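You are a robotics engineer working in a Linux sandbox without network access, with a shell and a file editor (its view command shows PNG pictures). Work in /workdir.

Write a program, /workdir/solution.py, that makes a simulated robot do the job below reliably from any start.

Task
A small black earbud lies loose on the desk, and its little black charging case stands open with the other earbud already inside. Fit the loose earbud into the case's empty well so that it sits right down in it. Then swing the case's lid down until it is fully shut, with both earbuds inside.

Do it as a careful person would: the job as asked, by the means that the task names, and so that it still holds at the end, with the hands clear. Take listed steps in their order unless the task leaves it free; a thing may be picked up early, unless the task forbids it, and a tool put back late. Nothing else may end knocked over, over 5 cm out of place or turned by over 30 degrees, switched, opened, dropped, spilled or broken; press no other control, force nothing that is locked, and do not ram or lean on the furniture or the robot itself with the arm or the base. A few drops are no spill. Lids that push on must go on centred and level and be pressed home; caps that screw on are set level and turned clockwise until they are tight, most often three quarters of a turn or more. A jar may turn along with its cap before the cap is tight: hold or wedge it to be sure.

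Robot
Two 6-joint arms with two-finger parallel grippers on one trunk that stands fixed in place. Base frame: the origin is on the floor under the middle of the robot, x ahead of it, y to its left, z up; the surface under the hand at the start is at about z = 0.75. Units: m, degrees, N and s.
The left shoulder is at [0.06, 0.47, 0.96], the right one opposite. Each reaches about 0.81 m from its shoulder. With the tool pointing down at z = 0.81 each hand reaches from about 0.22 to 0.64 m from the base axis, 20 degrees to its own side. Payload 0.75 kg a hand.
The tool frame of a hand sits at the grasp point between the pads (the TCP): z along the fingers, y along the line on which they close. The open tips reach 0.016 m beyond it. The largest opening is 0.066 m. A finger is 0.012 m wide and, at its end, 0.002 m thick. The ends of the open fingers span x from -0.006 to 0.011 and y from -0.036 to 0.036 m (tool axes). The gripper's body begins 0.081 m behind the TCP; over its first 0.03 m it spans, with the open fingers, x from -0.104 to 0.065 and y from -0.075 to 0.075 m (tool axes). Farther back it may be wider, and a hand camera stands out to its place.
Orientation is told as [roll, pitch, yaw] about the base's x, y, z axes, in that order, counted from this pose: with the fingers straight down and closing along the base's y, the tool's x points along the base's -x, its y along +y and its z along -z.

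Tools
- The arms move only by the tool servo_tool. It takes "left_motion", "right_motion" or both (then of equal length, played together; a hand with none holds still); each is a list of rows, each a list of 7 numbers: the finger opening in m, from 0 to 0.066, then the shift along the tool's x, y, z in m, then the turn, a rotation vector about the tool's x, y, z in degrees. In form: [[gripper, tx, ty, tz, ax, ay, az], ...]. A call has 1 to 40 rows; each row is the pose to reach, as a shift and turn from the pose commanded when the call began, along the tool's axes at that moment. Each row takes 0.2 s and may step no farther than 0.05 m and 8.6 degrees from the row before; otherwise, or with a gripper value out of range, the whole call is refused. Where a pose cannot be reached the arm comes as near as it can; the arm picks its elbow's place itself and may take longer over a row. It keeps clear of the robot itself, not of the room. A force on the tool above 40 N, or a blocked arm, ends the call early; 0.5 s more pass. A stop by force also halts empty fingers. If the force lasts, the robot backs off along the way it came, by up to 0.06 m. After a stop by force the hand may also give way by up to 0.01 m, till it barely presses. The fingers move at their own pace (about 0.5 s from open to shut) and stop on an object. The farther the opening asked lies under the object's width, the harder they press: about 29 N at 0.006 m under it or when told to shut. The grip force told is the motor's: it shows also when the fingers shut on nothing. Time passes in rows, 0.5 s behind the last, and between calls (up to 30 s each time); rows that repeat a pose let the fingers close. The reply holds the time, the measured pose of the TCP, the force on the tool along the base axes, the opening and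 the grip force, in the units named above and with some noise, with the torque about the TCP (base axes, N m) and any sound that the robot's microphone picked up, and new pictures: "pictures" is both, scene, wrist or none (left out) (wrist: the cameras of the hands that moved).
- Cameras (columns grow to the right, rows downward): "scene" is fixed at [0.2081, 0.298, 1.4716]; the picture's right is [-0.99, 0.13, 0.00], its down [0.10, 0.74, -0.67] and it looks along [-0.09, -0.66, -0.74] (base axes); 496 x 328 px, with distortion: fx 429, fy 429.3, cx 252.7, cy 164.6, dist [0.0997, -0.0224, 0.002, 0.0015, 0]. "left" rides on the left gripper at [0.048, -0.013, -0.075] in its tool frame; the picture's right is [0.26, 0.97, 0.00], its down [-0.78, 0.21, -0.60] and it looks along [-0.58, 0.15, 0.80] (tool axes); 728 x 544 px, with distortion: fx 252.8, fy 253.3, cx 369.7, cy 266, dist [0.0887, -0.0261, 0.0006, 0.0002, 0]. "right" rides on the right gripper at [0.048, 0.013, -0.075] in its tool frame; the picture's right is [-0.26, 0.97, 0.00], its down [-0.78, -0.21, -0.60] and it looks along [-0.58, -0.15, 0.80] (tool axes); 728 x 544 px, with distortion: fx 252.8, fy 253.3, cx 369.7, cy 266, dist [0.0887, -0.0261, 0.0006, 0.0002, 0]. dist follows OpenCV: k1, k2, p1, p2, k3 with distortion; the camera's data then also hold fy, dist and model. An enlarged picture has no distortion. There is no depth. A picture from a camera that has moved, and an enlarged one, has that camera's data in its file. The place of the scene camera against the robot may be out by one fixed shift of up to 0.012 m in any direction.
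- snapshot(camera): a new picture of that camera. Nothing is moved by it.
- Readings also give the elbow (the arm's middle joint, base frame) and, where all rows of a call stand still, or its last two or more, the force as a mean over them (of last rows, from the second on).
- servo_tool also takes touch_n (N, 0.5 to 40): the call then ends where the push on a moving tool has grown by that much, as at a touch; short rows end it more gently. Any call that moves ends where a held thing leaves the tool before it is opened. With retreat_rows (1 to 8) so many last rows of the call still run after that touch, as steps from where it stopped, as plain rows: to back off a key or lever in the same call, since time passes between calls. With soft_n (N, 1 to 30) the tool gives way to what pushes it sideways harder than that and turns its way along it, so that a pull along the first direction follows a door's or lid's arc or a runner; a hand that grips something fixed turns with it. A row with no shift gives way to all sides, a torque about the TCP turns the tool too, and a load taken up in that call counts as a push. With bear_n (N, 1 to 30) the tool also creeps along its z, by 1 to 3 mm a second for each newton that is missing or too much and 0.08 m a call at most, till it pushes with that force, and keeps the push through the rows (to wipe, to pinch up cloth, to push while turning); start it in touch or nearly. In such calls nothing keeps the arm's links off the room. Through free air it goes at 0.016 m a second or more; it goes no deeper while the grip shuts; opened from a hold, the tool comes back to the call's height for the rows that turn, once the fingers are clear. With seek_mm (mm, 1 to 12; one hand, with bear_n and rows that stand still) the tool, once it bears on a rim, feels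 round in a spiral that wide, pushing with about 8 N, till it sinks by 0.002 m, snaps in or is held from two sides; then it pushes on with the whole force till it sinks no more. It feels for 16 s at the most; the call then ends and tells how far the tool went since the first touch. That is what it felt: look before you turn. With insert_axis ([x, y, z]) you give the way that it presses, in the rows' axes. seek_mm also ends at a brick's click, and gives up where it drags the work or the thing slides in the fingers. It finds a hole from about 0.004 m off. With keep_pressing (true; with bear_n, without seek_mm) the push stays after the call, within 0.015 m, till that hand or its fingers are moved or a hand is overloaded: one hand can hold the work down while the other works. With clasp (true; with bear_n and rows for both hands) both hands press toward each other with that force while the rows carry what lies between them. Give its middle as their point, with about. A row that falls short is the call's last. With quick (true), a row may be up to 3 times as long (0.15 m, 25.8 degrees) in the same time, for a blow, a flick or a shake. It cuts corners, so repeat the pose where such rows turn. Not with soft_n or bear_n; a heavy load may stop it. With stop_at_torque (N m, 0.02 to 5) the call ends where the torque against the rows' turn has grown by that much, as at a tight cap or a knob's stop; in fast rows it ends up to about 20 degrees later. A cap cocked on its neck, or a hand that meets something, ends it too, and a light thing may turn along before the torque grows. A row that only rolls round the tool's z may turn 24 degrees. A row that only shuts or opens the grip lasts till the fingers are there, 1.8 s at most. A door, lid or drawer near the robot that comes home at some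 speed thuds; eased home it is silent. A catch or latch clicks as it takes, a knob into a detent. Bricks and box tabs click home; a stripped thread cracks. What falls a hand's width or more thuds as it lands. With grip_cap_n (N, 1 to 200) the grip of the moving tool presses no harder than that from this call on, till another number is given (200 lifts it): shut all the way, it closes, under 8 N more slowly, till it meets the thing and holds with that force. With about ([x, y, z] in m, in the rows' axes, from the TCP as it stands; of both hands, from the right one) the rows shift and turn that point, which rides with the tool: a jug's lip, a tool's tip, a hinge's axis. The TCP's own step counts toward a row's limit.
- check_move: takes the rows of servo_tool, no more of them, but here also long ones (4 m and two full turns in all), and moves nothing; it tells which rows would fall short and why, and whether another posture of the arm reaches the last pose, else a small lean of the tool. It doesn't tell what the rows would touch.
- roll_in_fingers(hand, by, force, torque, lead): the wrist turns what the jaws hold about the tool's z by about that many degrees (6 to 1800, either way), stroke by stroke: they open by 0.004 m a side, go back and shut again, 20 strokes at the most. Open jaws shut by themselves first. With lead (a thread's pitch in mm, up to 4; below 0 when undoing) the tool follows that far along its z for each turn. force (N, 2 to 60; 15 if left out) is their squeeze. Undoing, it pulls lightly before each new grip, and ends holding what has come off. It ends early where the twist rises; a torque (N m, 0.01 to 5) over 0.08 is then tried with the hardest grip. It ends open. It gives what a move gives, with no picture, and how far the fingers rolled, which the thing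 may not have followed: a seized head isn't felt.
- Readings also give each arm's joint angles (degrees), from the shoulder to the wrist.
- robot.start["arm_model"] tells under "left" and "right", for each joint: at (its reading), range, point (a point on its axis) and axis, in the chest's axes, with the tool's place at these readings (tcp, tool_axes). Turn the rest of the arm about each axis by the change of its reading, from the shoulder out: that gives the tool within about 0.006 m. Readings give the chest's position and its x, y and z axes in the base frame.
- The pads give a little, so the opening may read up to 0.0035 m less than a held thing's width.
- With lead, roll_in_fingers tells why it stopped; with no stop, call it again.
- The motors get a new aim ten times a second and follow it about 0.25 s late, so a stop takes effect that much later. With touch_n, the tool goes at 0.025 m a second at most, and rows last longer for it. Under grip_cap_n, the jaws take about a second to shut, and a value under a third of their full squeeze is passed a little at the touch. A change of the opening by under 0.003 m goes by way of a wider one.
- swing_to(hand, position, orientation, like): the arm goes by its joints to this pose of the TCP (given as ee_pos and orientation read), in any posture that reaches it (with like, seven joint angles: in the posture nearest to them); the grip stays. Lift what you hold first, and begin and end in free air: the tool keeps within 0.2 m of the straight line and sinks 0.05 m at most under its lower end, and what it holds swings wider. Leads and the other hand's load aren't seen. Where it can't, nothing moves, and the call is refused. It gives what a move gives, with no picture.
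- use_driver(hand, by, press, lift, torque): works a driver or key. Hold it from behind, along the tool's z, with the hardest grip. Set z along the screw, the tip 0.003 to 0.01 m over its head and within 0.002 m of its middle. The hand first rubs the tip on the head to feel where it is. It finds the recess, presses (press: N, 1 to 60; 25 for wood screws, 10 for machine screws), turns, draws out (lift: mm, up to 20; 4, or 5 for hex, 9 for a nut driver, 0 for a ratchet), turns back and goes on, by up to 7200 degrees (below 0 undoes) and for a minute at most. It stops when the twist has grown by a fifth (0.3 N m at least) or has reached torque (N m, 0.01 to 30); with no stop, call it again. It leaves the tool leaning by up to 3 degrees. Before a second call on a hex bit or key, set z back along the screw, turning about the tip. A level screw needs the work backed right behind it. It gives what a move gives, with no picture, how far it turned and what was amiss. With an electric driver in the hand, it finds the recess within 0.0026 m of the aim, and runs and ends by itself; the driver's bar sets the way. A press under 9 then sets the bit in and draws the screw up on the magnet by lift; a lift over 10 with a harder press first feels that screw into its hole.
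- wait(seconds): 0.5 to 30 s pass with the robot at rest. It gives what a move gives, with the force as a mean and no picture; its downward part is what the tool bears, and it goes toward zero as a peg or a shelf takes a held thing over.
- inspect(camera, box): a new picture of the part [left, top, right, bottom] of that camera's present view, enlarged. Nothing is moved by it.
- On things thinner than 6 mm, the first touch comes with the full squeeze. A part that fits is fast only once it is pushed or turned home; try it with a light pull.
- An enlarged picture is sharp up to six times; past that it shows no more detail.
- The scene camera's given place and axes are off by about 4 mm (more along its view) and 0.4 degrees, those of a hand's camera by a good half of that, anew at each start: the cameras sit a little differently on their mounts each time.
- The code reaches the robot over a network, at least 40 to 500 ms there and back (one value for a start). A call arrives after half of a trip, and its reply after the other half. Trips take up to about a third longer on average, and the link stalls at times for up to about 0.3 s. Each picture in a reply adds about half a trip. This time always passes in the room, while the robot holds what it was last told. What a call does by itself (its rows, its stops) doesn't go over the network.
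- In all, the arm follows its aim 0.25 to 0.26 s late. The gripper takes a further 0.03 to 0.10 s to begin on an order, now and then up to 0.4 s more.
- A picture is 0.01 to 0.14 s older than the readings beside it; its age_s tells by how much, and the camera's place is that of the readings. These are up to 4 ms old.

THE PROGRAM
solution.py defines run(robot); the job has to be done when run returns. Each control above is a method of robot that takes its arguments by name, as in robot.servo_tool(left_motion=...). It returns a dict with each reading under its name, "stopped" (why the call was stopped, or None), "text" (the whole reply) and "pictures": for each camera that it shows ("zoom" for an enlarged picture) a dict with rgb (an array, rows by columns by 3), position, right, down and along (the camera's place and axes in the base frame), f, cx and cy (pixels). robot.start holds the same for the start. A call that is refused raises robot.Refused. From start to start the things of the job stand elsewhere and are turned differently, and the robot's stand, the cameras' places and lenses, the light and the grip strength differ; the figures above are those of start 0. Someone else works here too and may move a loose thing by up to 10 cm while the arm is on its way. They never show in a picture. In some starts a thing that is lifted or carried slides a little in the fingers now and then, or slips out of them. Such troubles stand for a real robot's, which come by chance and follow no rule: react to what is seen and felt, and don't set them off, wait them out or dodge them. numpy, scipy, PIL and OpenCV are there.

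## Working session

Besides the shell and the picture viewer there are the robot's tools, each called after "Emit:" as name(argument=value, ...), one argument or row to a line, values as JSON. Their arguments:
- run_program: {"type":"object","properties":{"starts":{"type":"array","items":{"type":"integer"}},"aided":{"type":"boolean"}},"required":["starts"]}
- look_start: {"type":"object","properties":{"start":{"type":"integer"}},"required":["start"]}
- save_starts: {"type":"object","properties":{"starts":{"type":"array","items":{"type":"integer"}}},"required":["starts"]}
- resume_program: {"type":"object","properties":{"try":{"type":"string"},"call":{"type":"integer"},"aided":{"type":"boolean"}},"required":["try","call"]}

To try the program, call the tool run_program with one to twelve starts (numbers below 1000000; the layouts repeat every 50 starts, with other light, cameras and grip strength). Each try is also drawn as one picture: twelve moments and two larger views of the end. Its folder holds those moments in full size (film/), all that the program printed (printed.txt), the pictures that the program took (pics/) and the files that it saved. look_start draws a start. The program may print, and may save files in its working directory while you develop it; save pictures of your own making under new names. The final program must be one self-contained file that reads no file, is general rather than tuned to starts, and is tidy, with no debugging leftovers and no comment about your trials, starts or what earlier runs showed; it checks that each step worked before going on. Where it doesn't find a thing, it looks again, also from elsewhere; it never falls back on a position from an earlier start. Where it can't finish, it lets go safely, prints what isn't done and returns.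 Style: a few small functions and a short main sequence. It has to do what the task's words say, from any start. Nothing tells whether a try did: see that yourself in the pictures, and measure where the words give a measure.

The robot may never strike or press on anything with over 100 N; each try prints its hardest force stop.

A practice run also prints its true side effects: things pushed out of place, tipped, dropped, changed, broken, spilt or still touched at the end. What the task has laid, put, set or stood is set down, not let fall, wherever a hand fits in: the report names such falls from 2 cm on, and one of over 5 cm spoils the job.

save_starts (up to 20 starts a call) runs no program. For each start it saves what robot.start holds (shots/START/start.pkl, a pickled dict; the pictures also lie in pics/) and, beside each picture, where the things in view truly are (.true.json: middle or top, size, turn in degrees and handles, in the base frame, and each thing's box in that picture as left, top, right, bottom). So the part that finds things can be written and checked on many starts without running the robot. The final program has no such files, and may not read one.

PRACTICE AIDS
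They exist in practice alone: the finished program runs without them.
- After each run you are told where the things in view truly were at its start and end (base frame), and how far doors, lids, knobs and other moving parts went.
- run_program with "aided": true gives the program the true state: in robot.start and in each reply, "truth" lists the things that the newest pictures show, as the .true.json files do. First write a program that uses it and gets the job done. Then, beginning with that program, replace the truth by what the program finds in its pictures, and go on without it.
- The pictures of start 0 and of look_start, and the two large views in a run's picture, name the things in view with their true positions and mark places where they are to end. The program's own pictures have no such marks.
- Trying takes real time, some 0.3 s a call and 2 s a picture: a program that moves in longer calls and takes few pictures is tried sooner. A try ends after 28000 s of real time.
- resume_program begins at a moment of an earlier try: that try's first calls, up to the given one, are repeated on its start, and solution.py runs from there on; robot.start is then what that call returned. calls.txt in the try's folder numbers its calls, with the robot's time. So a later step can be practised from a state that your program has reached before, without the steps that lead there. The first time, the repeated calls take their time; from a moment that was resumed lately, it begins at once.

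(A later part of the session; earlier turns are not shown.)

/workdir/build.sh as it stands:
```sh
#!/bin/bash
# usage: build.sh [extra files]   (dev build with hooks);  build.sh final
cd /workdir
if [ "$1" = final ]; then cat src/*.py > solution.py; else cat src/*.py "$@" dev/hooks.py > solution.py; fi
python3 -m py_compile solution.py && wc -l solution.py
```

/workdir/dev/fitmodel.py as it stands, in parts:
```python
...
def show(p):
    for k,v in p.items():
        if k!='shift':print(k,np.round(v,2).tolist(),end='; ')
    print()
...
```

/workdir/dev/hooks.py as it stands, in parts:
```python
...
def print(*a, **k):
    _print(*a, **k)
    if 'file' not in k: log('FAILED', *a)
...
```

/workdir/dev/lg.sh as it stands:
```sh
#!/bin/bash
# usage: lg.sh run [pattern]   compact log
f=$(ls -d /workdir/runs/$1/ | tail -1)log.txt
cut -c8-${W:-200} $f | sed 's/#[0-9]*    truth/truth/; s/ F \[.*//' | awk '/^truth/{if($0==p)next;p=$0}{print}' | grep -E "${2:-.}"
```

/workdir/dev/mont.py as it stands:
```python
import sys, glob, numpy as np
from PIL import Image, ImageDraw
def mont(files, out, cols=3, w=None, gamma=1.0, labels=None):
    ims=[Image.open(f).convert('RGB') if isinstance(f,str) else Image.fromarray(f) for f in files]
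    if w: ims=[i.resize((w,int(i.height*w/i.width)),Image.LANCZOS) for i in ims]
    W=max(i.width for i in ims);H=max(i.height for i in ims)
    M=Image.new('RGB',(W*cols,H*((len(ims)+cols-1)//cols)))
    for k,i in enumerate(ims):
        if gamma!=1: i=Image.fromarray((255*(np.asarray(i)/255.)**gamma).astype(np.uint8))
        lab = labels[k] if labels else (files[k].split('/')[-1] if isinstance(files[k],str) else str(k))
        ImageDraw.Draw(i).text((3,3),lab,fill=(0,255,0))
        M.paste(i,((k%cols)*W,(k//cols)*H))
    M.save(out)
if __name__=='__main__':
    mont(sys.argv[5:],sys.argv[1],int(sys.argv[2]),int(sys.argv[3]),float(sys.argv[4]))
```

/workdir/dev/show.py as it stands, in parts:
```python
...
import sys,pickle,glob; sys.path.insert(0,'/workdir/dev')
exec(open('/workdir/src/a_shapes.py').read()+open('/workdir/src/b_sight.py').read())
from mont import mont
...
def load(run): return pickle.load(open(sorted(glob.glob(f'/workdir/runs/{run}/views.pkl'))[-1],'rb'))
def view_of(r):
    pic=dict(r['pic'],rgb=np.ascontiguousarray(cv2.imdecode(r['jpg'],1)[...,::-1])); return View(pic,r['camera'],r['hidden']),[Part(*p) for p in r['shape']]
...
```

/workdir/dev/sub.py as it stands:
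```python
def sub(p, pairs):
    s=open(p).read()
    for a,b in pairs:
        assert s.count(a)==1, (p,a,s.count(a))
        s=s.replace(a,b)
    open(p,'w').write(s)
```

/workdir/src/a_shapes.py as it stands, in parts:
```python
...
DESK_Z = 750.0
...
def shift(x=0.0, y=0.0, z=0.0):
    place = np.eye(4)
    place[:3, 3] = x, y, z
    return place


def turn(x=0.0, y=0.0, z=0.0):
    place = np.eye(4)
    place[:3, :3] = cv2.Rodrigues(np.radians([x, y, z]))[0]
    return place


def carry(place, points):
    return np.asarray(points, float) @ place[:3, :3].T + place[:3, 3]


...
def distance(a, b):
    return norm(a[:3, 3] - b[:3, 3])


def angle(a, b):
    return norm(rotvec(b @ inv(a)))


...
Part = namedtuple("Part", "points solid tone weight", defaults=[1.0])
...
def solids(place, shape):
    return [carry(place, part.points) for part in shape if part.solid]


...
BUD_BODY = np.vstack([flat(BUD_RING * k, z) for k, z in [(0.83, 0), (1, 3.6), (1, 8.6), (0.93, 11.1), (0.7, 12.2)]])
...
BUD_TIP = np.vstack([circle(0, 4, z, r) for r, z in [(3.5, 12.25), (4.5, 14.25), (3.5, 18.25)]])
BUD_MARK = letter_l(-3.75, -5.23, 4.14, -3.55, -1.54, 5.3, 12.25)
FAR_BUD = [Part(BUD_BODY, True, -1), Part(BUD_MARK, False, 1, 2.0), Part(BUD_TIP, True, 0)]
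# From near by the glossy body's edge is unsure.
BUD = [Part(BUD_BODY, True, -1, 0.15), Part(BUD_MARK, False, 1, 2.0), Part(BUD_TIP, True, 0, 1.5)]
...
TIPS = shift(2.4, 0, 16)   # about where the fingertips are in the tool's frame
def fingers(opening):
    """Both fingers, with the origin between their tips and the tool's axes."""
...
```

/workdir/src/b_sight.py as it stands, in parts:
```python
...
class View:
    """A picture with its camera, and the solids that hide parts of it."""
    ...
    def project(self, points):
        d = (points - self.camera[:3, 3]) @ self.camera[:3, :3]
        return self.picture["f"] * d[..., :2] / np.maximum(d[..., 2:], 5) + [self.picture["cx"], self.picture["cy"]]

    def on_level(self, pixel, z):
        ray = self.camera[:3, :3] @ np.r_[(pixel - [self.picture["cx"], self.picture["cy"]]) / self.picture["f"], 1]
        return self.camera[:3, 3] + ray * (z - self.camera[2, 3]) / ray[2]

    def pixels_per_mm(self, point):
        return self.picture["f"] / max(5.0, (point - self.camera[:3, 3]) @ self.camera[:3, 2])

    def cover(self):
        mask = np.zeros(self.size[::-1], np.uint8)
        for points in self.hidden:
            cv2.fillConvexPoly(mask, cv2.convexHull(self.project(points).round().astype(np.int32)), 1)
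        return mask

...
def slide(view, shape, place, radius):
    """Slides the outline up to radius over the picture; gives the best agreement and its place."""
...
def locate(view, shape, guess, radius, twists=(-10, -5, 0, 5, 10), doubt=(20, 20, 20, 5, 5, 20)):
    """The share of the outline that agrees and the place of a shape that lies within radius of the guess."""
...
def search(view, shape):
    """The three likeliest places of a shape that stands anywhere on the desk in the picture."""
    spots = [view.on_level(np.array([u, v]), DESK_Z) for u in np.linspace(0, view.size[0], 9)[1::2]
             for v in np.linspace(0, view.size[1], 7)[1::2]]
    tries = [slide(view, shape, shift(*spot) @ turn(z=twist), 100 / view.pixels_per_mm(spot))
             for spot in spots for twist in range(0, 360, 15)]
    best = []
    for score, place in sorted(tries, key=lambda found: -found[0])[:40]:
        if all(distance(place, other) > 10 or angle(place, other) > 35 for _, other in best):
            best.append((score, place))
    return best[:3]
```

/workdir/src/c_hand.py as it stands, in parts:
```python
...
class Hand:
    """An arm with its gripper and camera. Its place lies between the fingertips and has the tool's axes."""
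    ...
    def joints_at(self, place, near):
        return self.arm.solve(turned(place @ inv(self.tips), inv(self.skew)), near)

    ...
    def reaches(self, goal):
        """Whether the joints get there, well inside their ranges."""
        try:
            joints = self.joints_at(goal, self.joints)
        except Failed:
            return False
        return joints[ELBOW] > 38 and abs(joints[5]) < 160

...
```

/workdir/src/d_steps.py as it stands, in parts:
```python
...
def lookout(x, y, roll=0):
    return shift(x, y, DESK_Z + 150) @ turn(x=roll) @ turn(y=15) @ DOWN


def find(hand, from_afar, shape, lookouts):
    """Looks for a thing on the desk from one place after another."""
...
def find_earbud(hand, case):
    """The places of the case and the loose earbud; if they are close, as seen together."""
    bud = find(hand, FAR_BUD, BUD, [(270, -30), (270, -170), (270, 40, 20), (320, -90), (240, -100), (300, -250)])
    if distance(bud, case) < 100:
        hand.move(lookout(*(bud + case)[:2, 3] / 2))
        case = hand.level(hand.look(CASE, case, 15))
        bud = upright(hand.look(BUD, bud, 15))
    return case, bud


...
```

```bash
cd /workdir; W=150 dev/lg.sh 027_start122 'search|FAILED|move|truth' | head -70; python3 dev/show.py 027_start122 3 420 18 26 30 38 74 111 2>&1 | tail -3
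```

```text
#2 move l [300.0 250.0 970.0 | yaw 0.0 tilt 0.0] d 229.7 err [-0.9 -0.3 -2.1] [ 0.   0.  -0.1]
#3 move r [270.0 -190.0 900.0 | yaw 0.0 tilt 15.0] d 123.2 err [ 0.59 -0.48 -2.11] [-0.29  0.2   0.08]
truth ([0.239, 0.085, 0.759], -1.0, 0) ([0.28, -0.15, 0.759], -90.0, 0) 105.0
#5 search v1 5 2.6s 0.46 [282.4 -154.5 750.0 | -0.0 -0.0 -90.0] 0.43 [282.2 -155.2 750.0 | 0.0 0.0 90.0] 0.40 [232.0 -282.1 750.0 | 0.0 0.0 90.
#7 move r [269.4 -131.1 892.8 | yaw 0.1 tilt 15.6] d 60.0 err [-0.67 -1.31 -0.48] [-0.34  0.07  0.12]
#10 move r [302.1 -137.6 801.8 | yaw -0.3 tilt 6.0] d 97.2 err [0.92 1.34 0.6 ] [ 0.07 -0.01 -0.16]
#13 move r [270.0 -30.0 900.0 | yaw 0.0 tilt 15.0] d 147.7 err [-0.66 -0.67 -0.37] [-0.15 -0.06 -0.16]
#15 search v11 3 2.6s 0.71 [243.8 79.9 750.0 | 0.0 0.0 0.0] 0.54 [210.9 -114.8 750.0 | 0.0 0.0 105.0] 0.52 [185.2 -147.9 750.0 | 0.0 0.0 180.0]
#20 move r [242.0 83.3 806.3 | yaw -47.3 tilt 12.0] d 150.4 err [ 1.05 -1.04 -0.07] [-0.37 -0.1   0.35]
truth ([0.242, 0.175, 0.759], -1.0, 0) None 105.0
#22 FAILED Trouble: a thing is not to be seen where it should be
#24 move r [243.2 82.8 866.7 | yaw -46.9 tilt 11.7] d 60.0 err [-0.21 -0.15 -5.91] [-0.21  0.08 -0.26]
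#26 move r [300.0 -330.0 970.0 | yaw 0.0 tilt 0.0] d 430.6 err [-0.83 -1.13 -1.15] [ 0.29  0.35 -0.14]
#28 move l [300.0 250.0 970.0 | yaw 0.0 tilt 0.0] d 2.0 err [-0.86  1.26 -1.99] [ 0.2  0.2 -0.1]
#29 move r [270.0 -190.0 900.0 | yaw 0.0 tilt 15.0] d 159.7 err [-0.46  0.06  1.23] [ 0.01 -0.05  0.06]
truth ([0.242, 0.175, 0.759], -1.0, 0) ([0.28, -0.15, 0.759], -90.0, 0) 105.0
#32 search v19 5 2.9s 0.54 [282.1 -153.0 750.0 | -0.0 -0.0 -90.0] 0.52 [279.7 -153.3 750.0 | 0.0 0.0 90.0] 0.41 [367.6 -174.0 750.0 | 0.0 0.0 9
#34 move r [301.9 -137.8 801.8 | yaw -0.4 tilt 6.0] d 116.7 err [ 0.28 -0.22  1.28] [ 0.01 -0.17  0.04]
#37 move r [270.0 -30.0 900.0 | yaw 0.0 tilt 15.0] d 148.1 err [0.71 0.99 0.04] [ 0.08  0.03 -0.01]
#39 search v27 3 3.2s 0.53 [185.9 -147.7 750.0 | 0.0 0.0 180.0] 0.52 [211.1 -114.3 750.0 | 0.0 0.0 105.0] 0.51 [271.2 -148.1 750.0 | 0.0 0.0 15
#41 move r [270.0 -170.0 900.0 | yaw 0.0 tilt 15.0] d 141.4 err [ 0.25 -0.1  -2.83] [-0.11  0.23  0.15]
#43 search v33 3 3.3s 0.60 [281.3 -138.7 750.0 | -0.0 -0.0 -90.0] 0.51 [192.1 -242.5 750.0 | -0.0 -0.0 -105.0] 0.50 [276.9 -39.0 750.0 | -0.0 -
#45 move r [270.0 40.0 900.0 | yaw 2.7 tilt 24.8] d 210.1 err [ 2.5 -0.1  0.2] [-0.09 -0.24 -0.2 ]
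truth ([0.242, 0.175, 0.759], -1.0, 0) None 105.0
#46 search v38 3 3.6s 0.58 [267.0 269.5 750.0 | 0.0 0.0 180.0] 0.55 [275.6 186.6 750.0 | 0.0 0.0 150.0] 0.54 [183.6 191.0 750.0 | -0.0 -0.0 -16
#48 move r [320.0 -90.0 900.0 | yaw 0.0 tilt 15.0] d 137.8 err [-1.8  -0.12 -0.33] [-0.11  0.03  0.24]
truth ([0.242, 0.175, 0.759], -1.0, 0) ([0.28, -0.15, 0.759], -90.0, 0) 105.0
#49 search v43 3 3.8s 0.49 [423.5 -50.6 750.0 | 0.0 0.0 90.0] 0.46 [278.8 -33.3 750.0 | 0.0 0.0 180.0] 0.45 [286.4 -173.7 750.0 | 0.0 0.0 150.0
#50 move r [240.0 -100.0 900.0 | yaw 0.0 tilt 15.0] d 78.9 err [1.12 1.31 1.05] [ 0.37 -0.07 -0.19]
#51 search v47 3 3.6s 0.48 [312.9 -131.9 750.0 | -0.0 -0.0 -90.0] 0.47 [276.7 -166.8 750.0 | 0.0 0.0 165.0] 0.46 [189.0 -167.7 750.0 | 0.0 0.0 
#53 move r [300.0 -250.0 900.0 | yaw 0.0 tilt 15.0] d 161.8 err [-1.61  0.51 -0.23] [0.18 0.03 0.07]
#54 search v52 3 3.8s 0.51 [356.1 -263.6 750.0 | 0.0 0.0 165.0] 0.48 [280.4 -175.7 750.0 | -0.0 -0.0 -135.0] 0.47 [360.5 -249.5 750.0 | 0.0 0.0
#55 FAILED Trouble: the earbud is not to be found
#57 move r [300.0 -330.0 970.0 | yaw 0.0 tilt 0.0] d 106.5 err [ 0.7  -0.09  1.17] [0.15 0.13 0.06]
#59 move l [300.0 250.0 970.0 | yaw 0.0 tilt 0.0] d 0.7 err [-0.13 -0.16  0.1 ] [-0.2  0.1  0.2]
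#60 move r [270.0 -190.0 900.0 | yaw 0.0 tilt 15.0] d 160.1 err [-0.81 -1.19  0.07] [-0.12  0.03  0.04]
#61 search v57 5 3.5s 0.52 [282.3 -151.6 750.0 | -0.0 -0.0 -90.0] 0.50 [282.5 -150.9 750.0 | 0.0 0.0 90.0] 0.41 [368.2 -172.8 750.0 | 0.0 0.0 9
#63 move r [302.0 -137.3 801.8 | yaw -0.4 tilt 6.0] d 116.8 err [ 0.3  -0.9  -0.44] [-0.38 -0.04  0.14]
#66 move r [270.0 -30.0 900.0 | yaw 0.0 tilt 15.0] d 149.7 err [0.58 0.23 1.28] [-0.04  0.07  0.12]
#67 search v64 3 3.6s 0.53 [185.6 -148.7 750.0 | 0.0 0.0 180.0] 0.53 [211.3 -115.2 750.0 | 0.0 0.0 105.0] 0.52 [271.3 -148.4 750.0 | 0.0 0.0 15
#69 move r [270.0 -170.0 900.0 | yaw 0.0 tilt 15.0] d 140.6 err [ 1.45  0.38 -2.35] [ 0.06 -0.13 -0.01]
#70 search v69 3 3.3s 0.60 [281.3 -138.8 750.0 | -0.0 -0.0 -90.0] 0.53 [276.8 -39.2 750.0 | -0.0 -0.0 -90.0] 0.51 [192.4 -242.4 750.0 | -0.0 -0
#72 move r [270.0 40.0 900.0 | yaw 2.7 tilt 24.8] d 209.7 err [ 0.12 -0.81 -0.57] [-0.14  0.   -0.2 ]
truth ([0.242, 0.175, 0.759], -1.0, 0) None 105.0
#73 search v74 3 3.6s 0.57 [267.3 269.5 750.0 | 0.0 0.0 180.0] 0.53 [275.6 185.8 750.0 | 0.0 0.0 150.0] 0.52 [183.3 189.9 750.0 | -0.0 -0.0 -16
#75 move r [320.0 -90.0 900.0 | yaw 0.0 tilt 15.0] d 138.3 err [ 0.54 -0.21 -0.25] [ 0.06 -0.12 -0.11]
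truth ([0.242, 0.175, 0.759], -1.0, 0) ([0.28, -0.15, 0.759], -90.0, 0) 105.0
#76 search v79 3 3.6s 0.49 [383.4 -117.5 750.0 | 0.0 0.0 90.0] 0.46 [441.2 -66.3 750.0 | 0.0 0.0 165.0] 0.46 [279.3 -33.5 750.0 | 0.0 0.0 180.0
#78 move r [240.0 -100.0 900.0 | yaw 0.0 tilt 15.0] d 81.5 err [-0.26  0.95 -0.75] [-0.04 -0.12 -0.08]
#79 search v84 3 3.2s 0.51 [209.7 -113.2 750.0 | 0.0 0.0 105.0] 0.50 [312.9 -132.2 750.0 | -0.0 -0.0 -90.0] 0.48 [276.9 -167.1 750.0 | 0.0 0.0 
#81 move r [300.0 -250.0 900.0 | yaw 0.0 tilt 15.0] d 162.8 err [-0.55  0.68  0.94] [ 0.45 -0.13  0.29]
#82 search v89 3 3.6s 0.51 [280.4 -175.6 750.0 | -0.0 -0.0 -135.0] 0.49 [356.1 -263.5 750.0 | 0.0 0.0 165.0] 0.46 [355.1 -302.5 750.0 | 0.0 0.0
#83 FAILED Trouble: the earbud is not to be found
#85 move r [300.0 -330.0 970.0 | yaw 0.0 tilt 0.0] d 105.9 err [ 0.02 -0.95  0.57] [ 0.23  0.07 -0.04]
#87 move l [300.0 250.0 970.0 | yaw 0.0 tilt 0.0] d 1.7 err [-0.36  0.2  -0.39] [-0.   0.2  0.1]
#88 move r [270.0 -190.0 900.0 | yaw 0.0 tilt 15.0] d 160.5 err [-0.5  -1.26 -0.09] [-0.13  0.28 -0.25]
#89 search v94 5 3.4s 0.48 [280.4 -152.7 750.0 | -0.0 -0.0 -90.0] 0.47 [280.4 -152.7 750.0 | 0.0 0.0 90.0] 0.42 [308.7 -154.7 750.0 | -0.0 -0.0
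#91 move r [302.0 -137.6 802.0 | yaw -0.4 tilt 6.0] d 116.4 err [ 0.52 -0.11  0.66] [-0.18 -0.04  0.12]
#94 move r [270.0 -30.0 900.0 | yaw 0.0 tilt 15.0] d 148.4 err [0.38 0.44 0.97] [-0.04  0.05  0.02]
#95 search v101 3 3.6s 0.53 [185.5 -148.1 750.0 | 0.0 0.0 180.0] 0.51 [211.0 -115.1 750.0 | 0.0 0.0 105.0] 0.50 [276.1 -27.6 750.0 | 0.0 0.0 -7
#97 move r [270.0 -170.0 900.0 | yaw 0.0 tilt 15.0] d 141.0 err [ 0.26  0.83 -2.95] [-0.04 -0.15  0.11]
#98 search v106 3 2.9s 0.59 [281.1 -138.5 750.0 | -0.0 -0.0 -90.0] 0.52 [191.2 -241.8 750.0 | -0.0 -0.0 -105.0] 0.51 [276.9 -39.4 750.0 | -0.0 
#100 move r [270.0 40.0 900.0 | yaw 2.7 tilt 24.8] d 209.5 err [-0.07 -1.52 -0.41] [-0.42 -0.05 -0.13]
truth ([0.242, 0.175, 0.759], -1.0, 0) None 105.0
#101 search v111 3 3.2s 0.55 [267.5 268.9 750.0 | 0.0 0.0 180.0] 0.52 [275.6 186.2 750.0 | 0.0 0.0 150.0] 0.48 [242.3 169.5 750.0 | 0.0 0.0 0.0
#110 move r [300.0 -330.0 970.0 | yaw 0.0 tilt 0.0] d 376.8 err [-0.03  0.57  0.05] [ 0.55 -0.31 -0.04]
#111 move l [270.0 202.4 900.0 | yaw 0.0 tilt 15.0] d 89.5 err [0.39 0.26 1.14] [ 0.19 -0.2  -0.15]
#113 search v117 3 3.4s 0.57 [245.3 171.4 750.0 | 0.0 0.0 0.0] 0.44 [264.8 361.8 750.0 | 0.0 0.0 0.0] 0.41 [217.8 170.5 750.0 | 0.0 0.0 90.0]
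#115 move l [271.3 141.1 903.4 | yaw -0.1 tilt 14.7] d 60.0 err [0.68 0.18 0.16] [0.11 0.2  0.17]
#119 move l [245.9 172.4 816.2 | yaw -1.6 tilt 0.0] d 96.4 err [ 0.46 -0.27 -2.62] [ 0.35 -0.03 -0.22]
```

```bash
cd /workdir; python3 dev/show.py 027_start122 2 640 11 38 111 117
```

```text
(no output)
```

View /tmp/m.png

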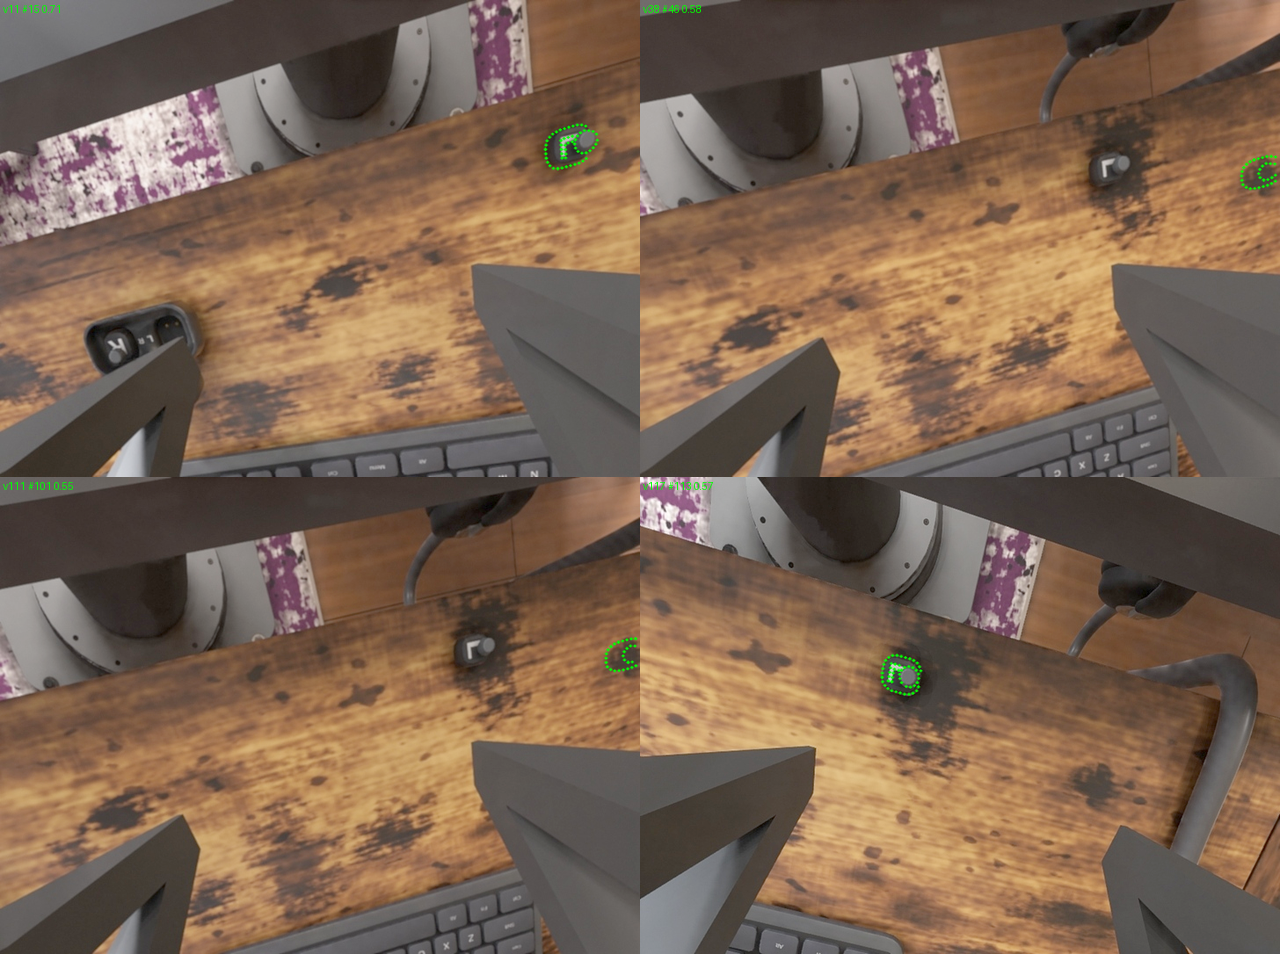

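```bash
cd /workdir; nproc; ls runs | sed 's/_.*//' | uniq -c | tail -14; cat > dev/sv_collect.py <<'E'
import sys,pickle,glob
exec(open('/workdir/dev/show.py').read().split("if __name__")[0])
out=[]
for f in sorted(glob.glob('/workdir/runs/0[12]*/views.pkl')):
    run=f.split('/')[-2]
    try: V=pickle.load(open(f,'rb'))
    except Exception as e: print(run,e); continue
    for i,r in enumerate(V):
        if r['kind']=='search' and len(r['shape'])==3:
            e=r['truth'].get('left earbud')
            out.append((run,i,r,e))
print(len(out), sum(e is not None for *_,e in out))
pickle.dump(out,open('/tmp/sv.pkl','wb'))
import collections; print(collections.Counter(o[0][:3] for o in out))
print(out[-1][3])
E
python3 dev/sv_collect.py
```

```text
2
      1 013
      1 014
      1 015
      1 016
      3 017
      1 018
      3 019
      5 020
      5 021
      8 022
      4 023
     12 024
      3 026
      8 027
249 249
Counter({'023': 70, '024': 49, '027': 29, '026': 20, '018': 19, '019': 14, '021': 14, '020': 13, '022': 12, '017': 6, '010': 2, '015': 1})
{'name': 'left earbud', 'centre': [0.331, -0.052, 0.759], 'size': [0.016, 0.018, 0.018], 'yaw': 62.0, 'tilt': 0, 'foot_top_z': [0.75, 0.768]}
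```

```bash
cd /workdir; cat > dev/sv_bench.py <<'E'
import sys,pickle,glob,os
os.environ['OMP_NUM_THREADS']='1'
exec(open('/workdir/dev/show.py').read().split("if __name__")[0])
cv2.setNumThreads(1)
from multiprocessing import Pool
S=pickle.load(open('/tmp/sv.pkl','rb'))
def true_place(e): return shift(e['centre'][0]*1000,e['centre'][1]*1000,750)@turn(z=e['yaw'])
keep=[];seen=set()
for run,i,r,e in S:
    if e['tilt']>5 or e['centre'][2]>0.761: continue
    v,_=view_of(r); T=true_place(e); p=v.project(carry(T,[0,0,12]))
    if not (np.all(p>15) and np.all(p<v.size-15)) or v.cover()[int(p[1]),int(p[0])]: continue
    key=(run,tuple(np.round(p/30)))
    if key in seen: continue
    seen.add(key); keep.append((run,i,r,e))
VAR={'cur':(1,2),'b.5':(0.5,2),'b.15':(0.15,2)}
def tries(v,shape):
    spots = [v.on_level(np.array([u, w]), DESK_Z) for u in np.linspace(0, v.size[0], 9)[1::2] for w in np.linspace(0, v.size[1], 7)[1::2]]
    return [slide(v, shape, shift(*spot) @ turn(z=twist), 100 / v.pixels_per_mm(spot)) for spot in spots for twist in range(0, 360, 15)]
def job(k):
    run,i,r,e=keep[k]; v,_=view_of(r); T=true_place(e); res={}
    for n,(b,m) in VAR.items():
        shape=[Part(BUD_BODY,True,-1,b),Part(BUD_MARK,False,1,m),Part(BUD_TIP,True,0)]
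        res[n]=tries(v,shape)
    return run,i,T,res
if __name__=='__main__':
    print(len(keep),flush=True)
    with Pool(2) as p: R=p.map(job,range(len(keep)),1)
    pickle.dump(R,open('/tmp/sv_res.pkl','wb'))
E
time python3 dev/sv_bench.py
```

```text
107
real	8m15.987s
user	16m8.950s
sys	0m0.675s
```

```bash
cd /workdir; cat > dev/sv_eval.py <<'E'
import sys,pickle
exec(open('/workdir/dev/show.py').read().split("if __name__")[0])
S={(a,b):r for a,b,r,e in pickle.load(open('/tmp/sv.pkl','rb'))}
R=pickle.load(open('/tmp/sv_res.pkl','rb'))
def ranks(tr,T):
    best=[]
    for score, place in sorted(tr, key=lambda f: -f[0])[:80]:
        if all(distance(place, o) > 10 or angle(place, o) > 35 for _, o in best): best.append((score, place))
    k=[j for j,(s,p) in enumerate(best) if distance(p,T)<22 and angle(p,T)<25]
    if not k: return 99,0,best[0][0]
    f=[s for j,(s,p) in enumerate(best) if distance(p,T)>22]
    return k[0],best[k[0]][0],f[0] if f else 0
def inside(v,p):
    px=v.project(carry(p,np.vstack([BUD_BODY,BUD_TIP]))); return np.all(px>4) and np.all(px<v.size-5)
tab={}
for run,i,T,res in R:
    v,_=view_of(S[run,i])
    for n,tr in res.items():
        tab.setdefault(n,[]).append(ranks(tr,T))
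        tab.setdefault(n+' in',[]).append(ranks([t for t in tr if inside(v,t[1])],T))
for n,t in tab.items():
    t=np.array(t); print(n,'rank0',np.sum(t[:,0]==0),'<3',np.sum(t[:,0]<3),'<6',np.sum(t[:,0]<6),'margin pct',np.percentile(t[:,1]-t[:,2],[3,10,25,50]))
bad=[k for k in range(len(R)) if any(tab[n][k][0]>0 for n in tab)]
for k in bad: print(R[k][0],R[k][1],R[k][2][:2,3],*['%d %.2f/%.2f |'%tab[n][k] for n in tab])
E
python3 dev/sv_eval.py
```

```text
cur rank0 103 <3 103 <6 103 margin pct [-0.09  0.13  0.21  0.28]
cur in rank0 103 <3 103 <6 103 margin pct [-0.09  0.13  0.21  0.28]
b.5 rank0 104 <3 104 <6 104 margin pct [0.   0.16 0.21 0.26]
b.5 in rank0 104 <3 104 <6 104 margin pct [0.   0.16 0.21 0.26]
b.15 rank0 103 <3 104 <6 104 margin pct [-0.02  0.14  0.17  0.2 ]
b.15 in rank0 103 <3 104 <6 104 margin pct [-0.02  0.14  0.17  0.2 ]
010_start0 1 [246. -70.] 99 0.00/0.73 | 99 0.00/0.73 | 99 0.00/0.75 | 99 0.00/0.75 | 99 0.00/0.78 | 99 0.00/0.78 |
010_start0 6 [246. -70.] 99 0.00/0.76 | 99 0.00/0.54 | 99 0.00/0.78 | 99 0.00/0.52 | 99 0.00/0.83 | 99 0.00/0.64 |
021_start13 9 [305.  83.] 16 0.43/0.54 | 15 0.43/0.54 | 21 0.44/0.58 | 20 0.44/0.58 | 99 0.00/0.65 | 99 0.00/0.65 |
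024_start118 9 [311.  27.] 0 0.51/0.50 | 0 0.51/0.50 | 0 0.54/0.54 | 0 0.54/0.54 | 2 0.61/0.64 | 2 0.61/0.64 |
027_start122 38 [242. 175.] 11 0.43/0.57 | 10 0.43/0.55 | 0 0.58/0.56 | 0 0.58/0.56 | 0 0.75/0.58 | 0 0.75/0.58 |
```

```bash
cd /workdir; cat > dev/sv_eval2.py <<'E'
import sys,pickle,os
os.environ['OMP_NUM_THREADS']='1'
exec(open('/workdir/dev/show.py').read().split("if __name__")[0])
cv2.setNumThreads(1)
from multiprocessing import Pool
S={(a,b):r for a,b,r,e in pickle.load(open('/tmp/sv.pkl','rb'))}
R=pickle.load(open('/tmp/sv_res.pkl','rb'))
def top(tr,n):
    best=[]
    for score, place in sorted(tr, key=lambda f: -f[0])[:40]:
        if all(distance(place, o) > 10 or angle(place, o) > 35 for _, o in best): best.append((score, place))
    return best[:n]
def job(k):
    run,i,T,res=R[k]; v,_=view_of(S[run,i]); out=[]
    for n,b in (('cur',1),('b.5',0.5)):
        shape=[Part(BUD_BODY,True,-1,b),Part(BUD_MARK,False,1,2),Part(BUD_TIP,True,0)]
        L=[locate(v,shape,p,3) for _,p in top(res[n],4)]
        t=[s for s,p in L if distance(p,T)<25 and angle(p,T)<25]; f=[s for s,p in L if not(distance(p,T)<25 and angle(p,T)<25)]
        out+=[max(t,default=0),max(f,default=0)]
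    return out
with Pool(2) as p: t=np.array(p.map(job,range(len(R))))
print(np.percentile(t,[0,3,5,10,50,90,97,100],axis=0))
for k in range(len(R)):
    if min(t[k,0],t[k,2])<0.66 or min(t[k,0]-t[k,1],t[k,2]-t[k,3])<0.1: print(R[k][0],R[k][1],R[k][2][:2,3],t[k])
E
time python3 dev/sv_eval2.py;  python3 dev/show.py 021_start13 2 500 9 9
```

```text
[[0.   0.   0.   0.54]
 [0.13 0.54 0.8  0.54]
 [0.77 0.56 0.82 0.55]
 [0.84 0.58 0.85 0.56]
 [0.92 0.64 0.92 0.64]
 [0.97 0.7  0.96 0.68]
 [0.98 0.77 0.98 0.75]
 [1.   0.95 1.   0.95]]
010_start0 1 [246. -70.] [0.   0.95 0.   0.95]
020_start23 15 [ 223. -109.] [0.78 0.69 0.86 0.63]
021_start13 9 [305.  83.] [0.   0.66 0.   0.65]
026_start169 32 [222. 183.] [0.   0.76 0.85 0.73]
027_start122 38 [242. 175.] [0.   0.6  0.81 0.59]
027_start133 11 [263.  13.] [0.81 0.73 0.79 0.61]
real	3m0.365s
user	5m43.134s
sys	0m1.207s
```

View /tmp/m.png

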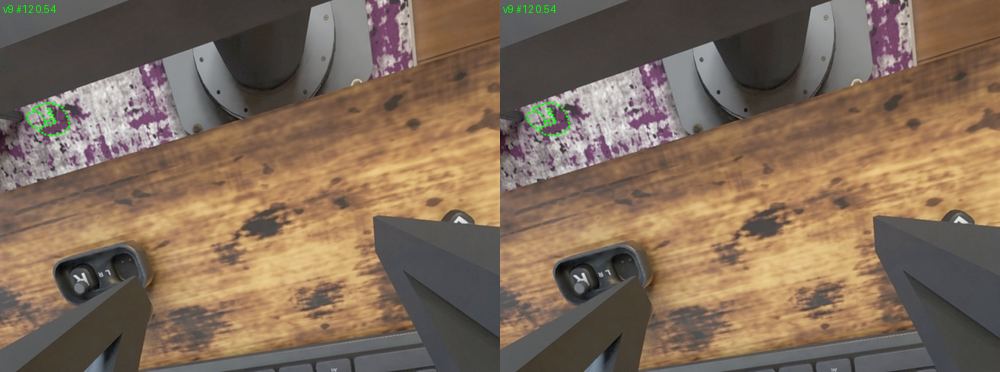

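```bash
cd /workdir; cat > dev/cover.py <<'E'
import sys,pickle,glob
exec(open('/workdir/dev/show.py').read().split("if __name__")[0])
exec(open('/workdir/src/c_hand.py').read()); exec(open('/workdir/src/d_steps.py').read())
st=pickle.load(open(sorted(glob.glob('/workdir/shots/*/start.pkl'))[0],'rb'))
class R: start=st
h=Hand(R,'right')
V=load('027_start122'); pic=V[38]['pic']; v0,_=view_of(V[38])
L=eval(sys.argv[1])
vs=[]
for s in L:
    pl=lookout(*s); v=View(v0.picture,pl@inv(TIPS)@h.mount,solids(pl,fingers(66))); v.c=cv2.dilate(v.cover(),np.ones((9,9))); vs.append(v)
    print(s,h.reaches(pl),np.round(h.joints_at(pl,h.joints)))
for x in range(180,361,20):
    row=''
    for y in range(-290,200,15):
        n=0
        for v in vs:
            px=v.project(carry(shift(x,y,750),np.vstack([BUD_BODY,BUD_TIP])))
            if np.all(px>8) and np.all(px<v.size-9) and not v.c[px[:,1].astype(int),px[:,0].astype(int)].any(): n+=1
        row+=' %d'%n
    print(x,row)
E
python3 dev/cover.py "[(270,-30),(270,-170),(270,40,20),(320,-90),(240,-100),(300,-250)]"; python3 dev/cover.py "[(270,-30),(270,-170),(270,40,20),(320,-90),(330,20,20),(240,-100),(300,-250)]"
```

```text
(270, -30) True [59. 35. 67. 13. 86. 57.]
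(270, -170) True [ 48.  14. 101.  12.  75.  44.]
(270, 40, 20) True [59. 36. 68. 25. 69. 48.]
(320, -90) True [50. 31. 74. 12. 85. 48.]
(240, -100) True [57. 21. 91. 13. 77. 53.]
(300, -250) True [ 36.   9. 109.   9.  75.  33.]
180  1 1 1 2 2 2 2 2 2 3 3 2 2 2 2 2 2 2 3 3 2 1 1 1 1 1 1 1 1 1 1 1 0
200  2 2 3 2 2 2 3 3 4 3 3 3 3 3 3 2 2 2 3 3 3 2 2 2 2 1 1 1 1 1 1 1 1
220  2 2 3 3 3 4 4 5 4 4 4 4 4 4 3 3 3 3 3 3 3 2 2 2 2 2 1 1 1 1 1 1 1
240  2 3 3 3 3 4 4 5 5 5 5 4 4 4 4 4 5 4 3 3 3 2 2 2 2 2 1 1 1 1 1 1 1
260  3 3 2 2 3 3 4 5 5 5 5 4 4 4 4 4 5 3 3 3 4 3 2 2 2 2 1 1 1 1 1 1 1
280  1 1 1 3 3 4 4 4 5 5 4 3 3 3 4 5 5 2 2 2 3 2 1 2 2 2 1 1 1 1 1 1 1
300  1 1 2 3 3 3 3 4 4 4 4 3 3 3 3 3 3 2 2 2 2 2 1 1 1 1 1 1 1 1 0 0 0
320  1 2 2 3 3 3 4 3 3 3 4 3 3 3 3 3 3 2 2 2 3 2 1 1 1 1 1 1 1 1 0 0 0
340  1 2 3 2 2 2 2 1 2 2 2 4 3 3 3 3 3 2 1 2 2 3 1 1 1 1 1 1 1 1 0 0 0
360  1 1 1 2 2 2 2 1 2 2 2 2 3 2 2 2 2 2 1 1 1 1 1 1 1 1 1 1 1 1 1 0 0
(270, -30) True [59. 35. 67. 13. 86. 57.]
(270, -170) True [ 48.  14. 101.  12.  75.  44.]
(270, 40, 20) True [59. 36. 68. 25. 69. 48.]
(320, -90) True [50. 31. 74. 12. 85. 48.]
(330, 20, 20) True [52. 40. 61. 25. 74. 43.]
(240, -100) True [57. 21. 91. 13. 77. 53.]
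(300, -250) True [ 36.   9. 109.   9.  75.  33.]
180  1 1 1 2 2 2 2 2 2 3 3 2 2 2 2 2 2 2 3 3 2 1 1 1 1 1 1 1 1 1 1 1 0
200  2 2 3 2 2 2 3 3 4 3 3 3 3 3 3 2 2 2 3 3 3 2 2 2 2 1 1 1 1 1 1 1 1
220  2 2 3 3 3 4 4 5 4 4 4 4 4 4 3 3 3 3 4 4 4 2 2 2 2 2 1 1 1 1 1 1 1
240  2 3 3 3 3 4 4 5 5 5 5 4 4 4 4 4 5 5 4 4 4 3 3 3 3 3 2 2 2 2 1 1 1
260  3 3 2 2 3 3 4 5 5 5 5 4 4 4 4 4 6 4 4 4 5 4 3 3 3 3 2 2 2 2 2 2 2
280  1 1 1 3 3 4 4 4 5 5 4 3 3 3 4 5 6 3 3 3 4 3 2 3 3 3 2 2 2 2 2 2 2
300  1 1 2 3 3 3 3 4 4 4 4 3 3 3 3 4 4 3 3 3 3 3 2 2 2 2 2 2 2 2 1 1 1
320  1 2 2 3 3 3 4 3 3 3 4 3 3 3 4 4 4 3 3 3 4 3 2 2 2 2 2 2 2 2 1 1 1
340  1 2 3 2 2 2 2 1 2 2 2 4 3 3 4 4 3 2 1 3 3 4 2 2 2 2 2 2 2 2 1 1 1
360  1 1 1 2 2 2 2 1 2 2 2 2 3 2 2 2 2 2 1 2 2 2 2 2 2 2 2 2 1 1 1 0 0
```

```bash
cd /workdir; cat > /tmp/e.py <<'E'
exec(open('/workdir/dev/sub.py').read())
sub('/workdir/src/a_shapes.py',[("FAR_BUD = [Part(BUD_BODY, True, -1), ","FAR_BUD = [Part(BUD_BODY, True, -1, 0.5), ")])
sub('/workdir/src/b_sight.py',[("The three likeliest","The four likeliest"),("return best[:3]","return best[:4]")])
sub('/workdir/src/d_steps.py',[("    bud = find(hand, FAR_BUD, BUD, [(270, -30), (270, -170), (270, 40, 20), (320, -90), (240, -100), (300, -250)])\n",
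"    lookouts = [(270, -30), (270, -170), (270, 40, 20), (320, -90), (330, 20, 20), (240, -100), (300, -250)]\n    bud = find(hand, FAR_BUD, BUD, lookouts)\n")])
E
python3 /tmp/e.py; cat dev/drop.py; cat dev/ev.sh; for r in runs/023*; do echo $r; W=130 dev/lg.sh $(basename $r) 'DROP|drop|FAILED|in well|truth' | tail -7; done
```

```text
_lower = lower_into_well
_plan = []
def lower_into_well(hand, case):
    if not _plan:
        x = _state['truth']['left earbud']['centre'][0] if 'left earbud' in _state['truth'] else 0
        k = int(round(hand.origin[1, 3])) 
        _plan.extend(PLANS[PICK(hand)] + [None])
    spot = _plan[0]
    if spot is None: return _lower(hand, case)
    _plan.pop(0)
    carry_to(hand, case, case @ shift(-62, 14, 26))
    case = look_at_case(hand, case, 12)
    hand.move(case @ shift(*spot) @ inv(hand.held))
    asked = hand.asked
    hand.set_opening(hand.opening + 3.1); hand.drive([hand.aim] * 2); hand.set_opening(asked)
    hand.view([182, 100, 546, 373]); log('NOTE dropped at', spot, _state['truth'].get('left earbud'))
    look_in_hand(hand)
PLANS = [[(-62, 14, 26), (-90, 0, 26), (-15, 0, 26)], [(-70, 14, 26), (-24, 0, 26)], [(-70, 14, 26), (-33, 0, 26)], [(-70, 14, 26), (-40, 0, 26)]]
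def PICK(hand): return {-5: 0, -12: 1, -24: 2, 6: 3}[int(round(1000 * [t for t in hand.robot.start['truth'] if t['name'] == 'left earbud'][0]['centre'][1]))]
#!/bin/bash
# key events of runs
for r in "$@"; do echo "== $r"; W=170 /workdir/dev/lg.sh $r "${K:-FAILED|other grip|off|in well 0.[6-9]|in well 1|lid|SOUND|STOPPED|Error|NOTE}" | cut -c1-110; done
runs/023_start12
truth ([0.27, -0.161, 0.775], -100.0, 1) ([0.268, -0.175, 0.759], -100.0, 0) 105.0
truth ([0.27, -0.161, 0.774], -100.0, 1) ([0.268, -0.175, 0.759], -100.0, 0) 105.0
truth ([0.271, -0.16, 0.775], -100.0, 1) ([0.268, -0.175, 0.759], -100.0, 0) 105.0
truth ([0.272, -0.161, 0.765], -100.0, 1) ([0.269, -0.175, 0.76], -100.0, 0) 105.0
truth ([0.272, -0.16, 0.763], -99.0, 0) ([0.269, -0.174, 0.759], -99.0, 0) 105.0
#234 in well 0.92 [0.8 0.8 0.5 | 1.2 1.7 0.2]
truth ([0.268, -0.158, 0.763], -99.0, 0) ([0.266, -0.171, 0.759], -99.0, 0) -0.0
runs/023_start29
truth ([0.295, -0.088, 0.785], -90.0, 0) ([0.28, -0.15, 0.759], -90.0, 0) 105.0
truth ([0.279, -0.137, 0.786], -89.0, 0) ([0.28, -0.15, 0.759], -90.0, 0) 105.0
truth ([0.28, -0.135, 0.785], -90.0, 0) ([0.28, -0.15, 0.759], -90.0, 0) 105.0
truth ([0.281, -0.134, 0.776], -90.0, 0) ([0.28, -0.15, 0.759], -90.0, 0) 105.0
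truth ([0.281, -0.134, 0.773], -90.0, 0) ([0.28, -0.15, 0.759], -90.0, 0) 105.0
truth ([0.28, -0.134, 0.773], -90.0, 0) ([0.28, -0.15, 0.759], -90.0, 0) 105.0
truth ([0.28, -0.135, 0.767], -90.0, 0) ([0.28, -0.15, 0.759], -90.0, 0) 105.0
runs/023_start38
truth ([0.275, -0.101, 0.759], 174.0, 90) None 105.0
truth ([0.275, -0.101, 0.759], 174.0, 90) ([0.28, -0.157, 0.759], -90.0, 0) 105.0
#235 FAILED the earbud is not to be found
#243 in well 0.27 [-5.4 1.3 25.1 | 16.9 -1.3 5.9]
truth ([0.275, -0.101, 0.759], 174.0, 90) None 105.0
truth ([0.275, -0.101, 0.759], 174.0, 90) ([0.28, -0.157, 0.759], -90.0, 0) 105.0
#260 FAILED the earbud is not to be found
runs/023_start39
truth ([0.279, -0.139, 0.763], 95.0, 172) None 105.0
truth ([0.279, -0.139, 0.763], 95.0, 172) ([0.28, -0.15, 0.759], -90.0, 0) 105.0
#214 FAILED the earbud is not to be found
#222 in well 0.25 [-8.4 -5.0 7.1 | -9.7 16.7 11.4]
truth ([0.279, -0.139, 0.763], 95.0, 172) None 105.0
truth ([0.279, -0.139, 0.763], 95.0, 172) ([0.28, -0.15, 0.759], -90.0, 0) 105.0
#238 FAILED the earbud is not to be found
```

```bash
cd /workdir; ./build.sh; python3 -c "import ast;ast.parse(open('solution.py').read())"
```

```text
914 solution.py
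```

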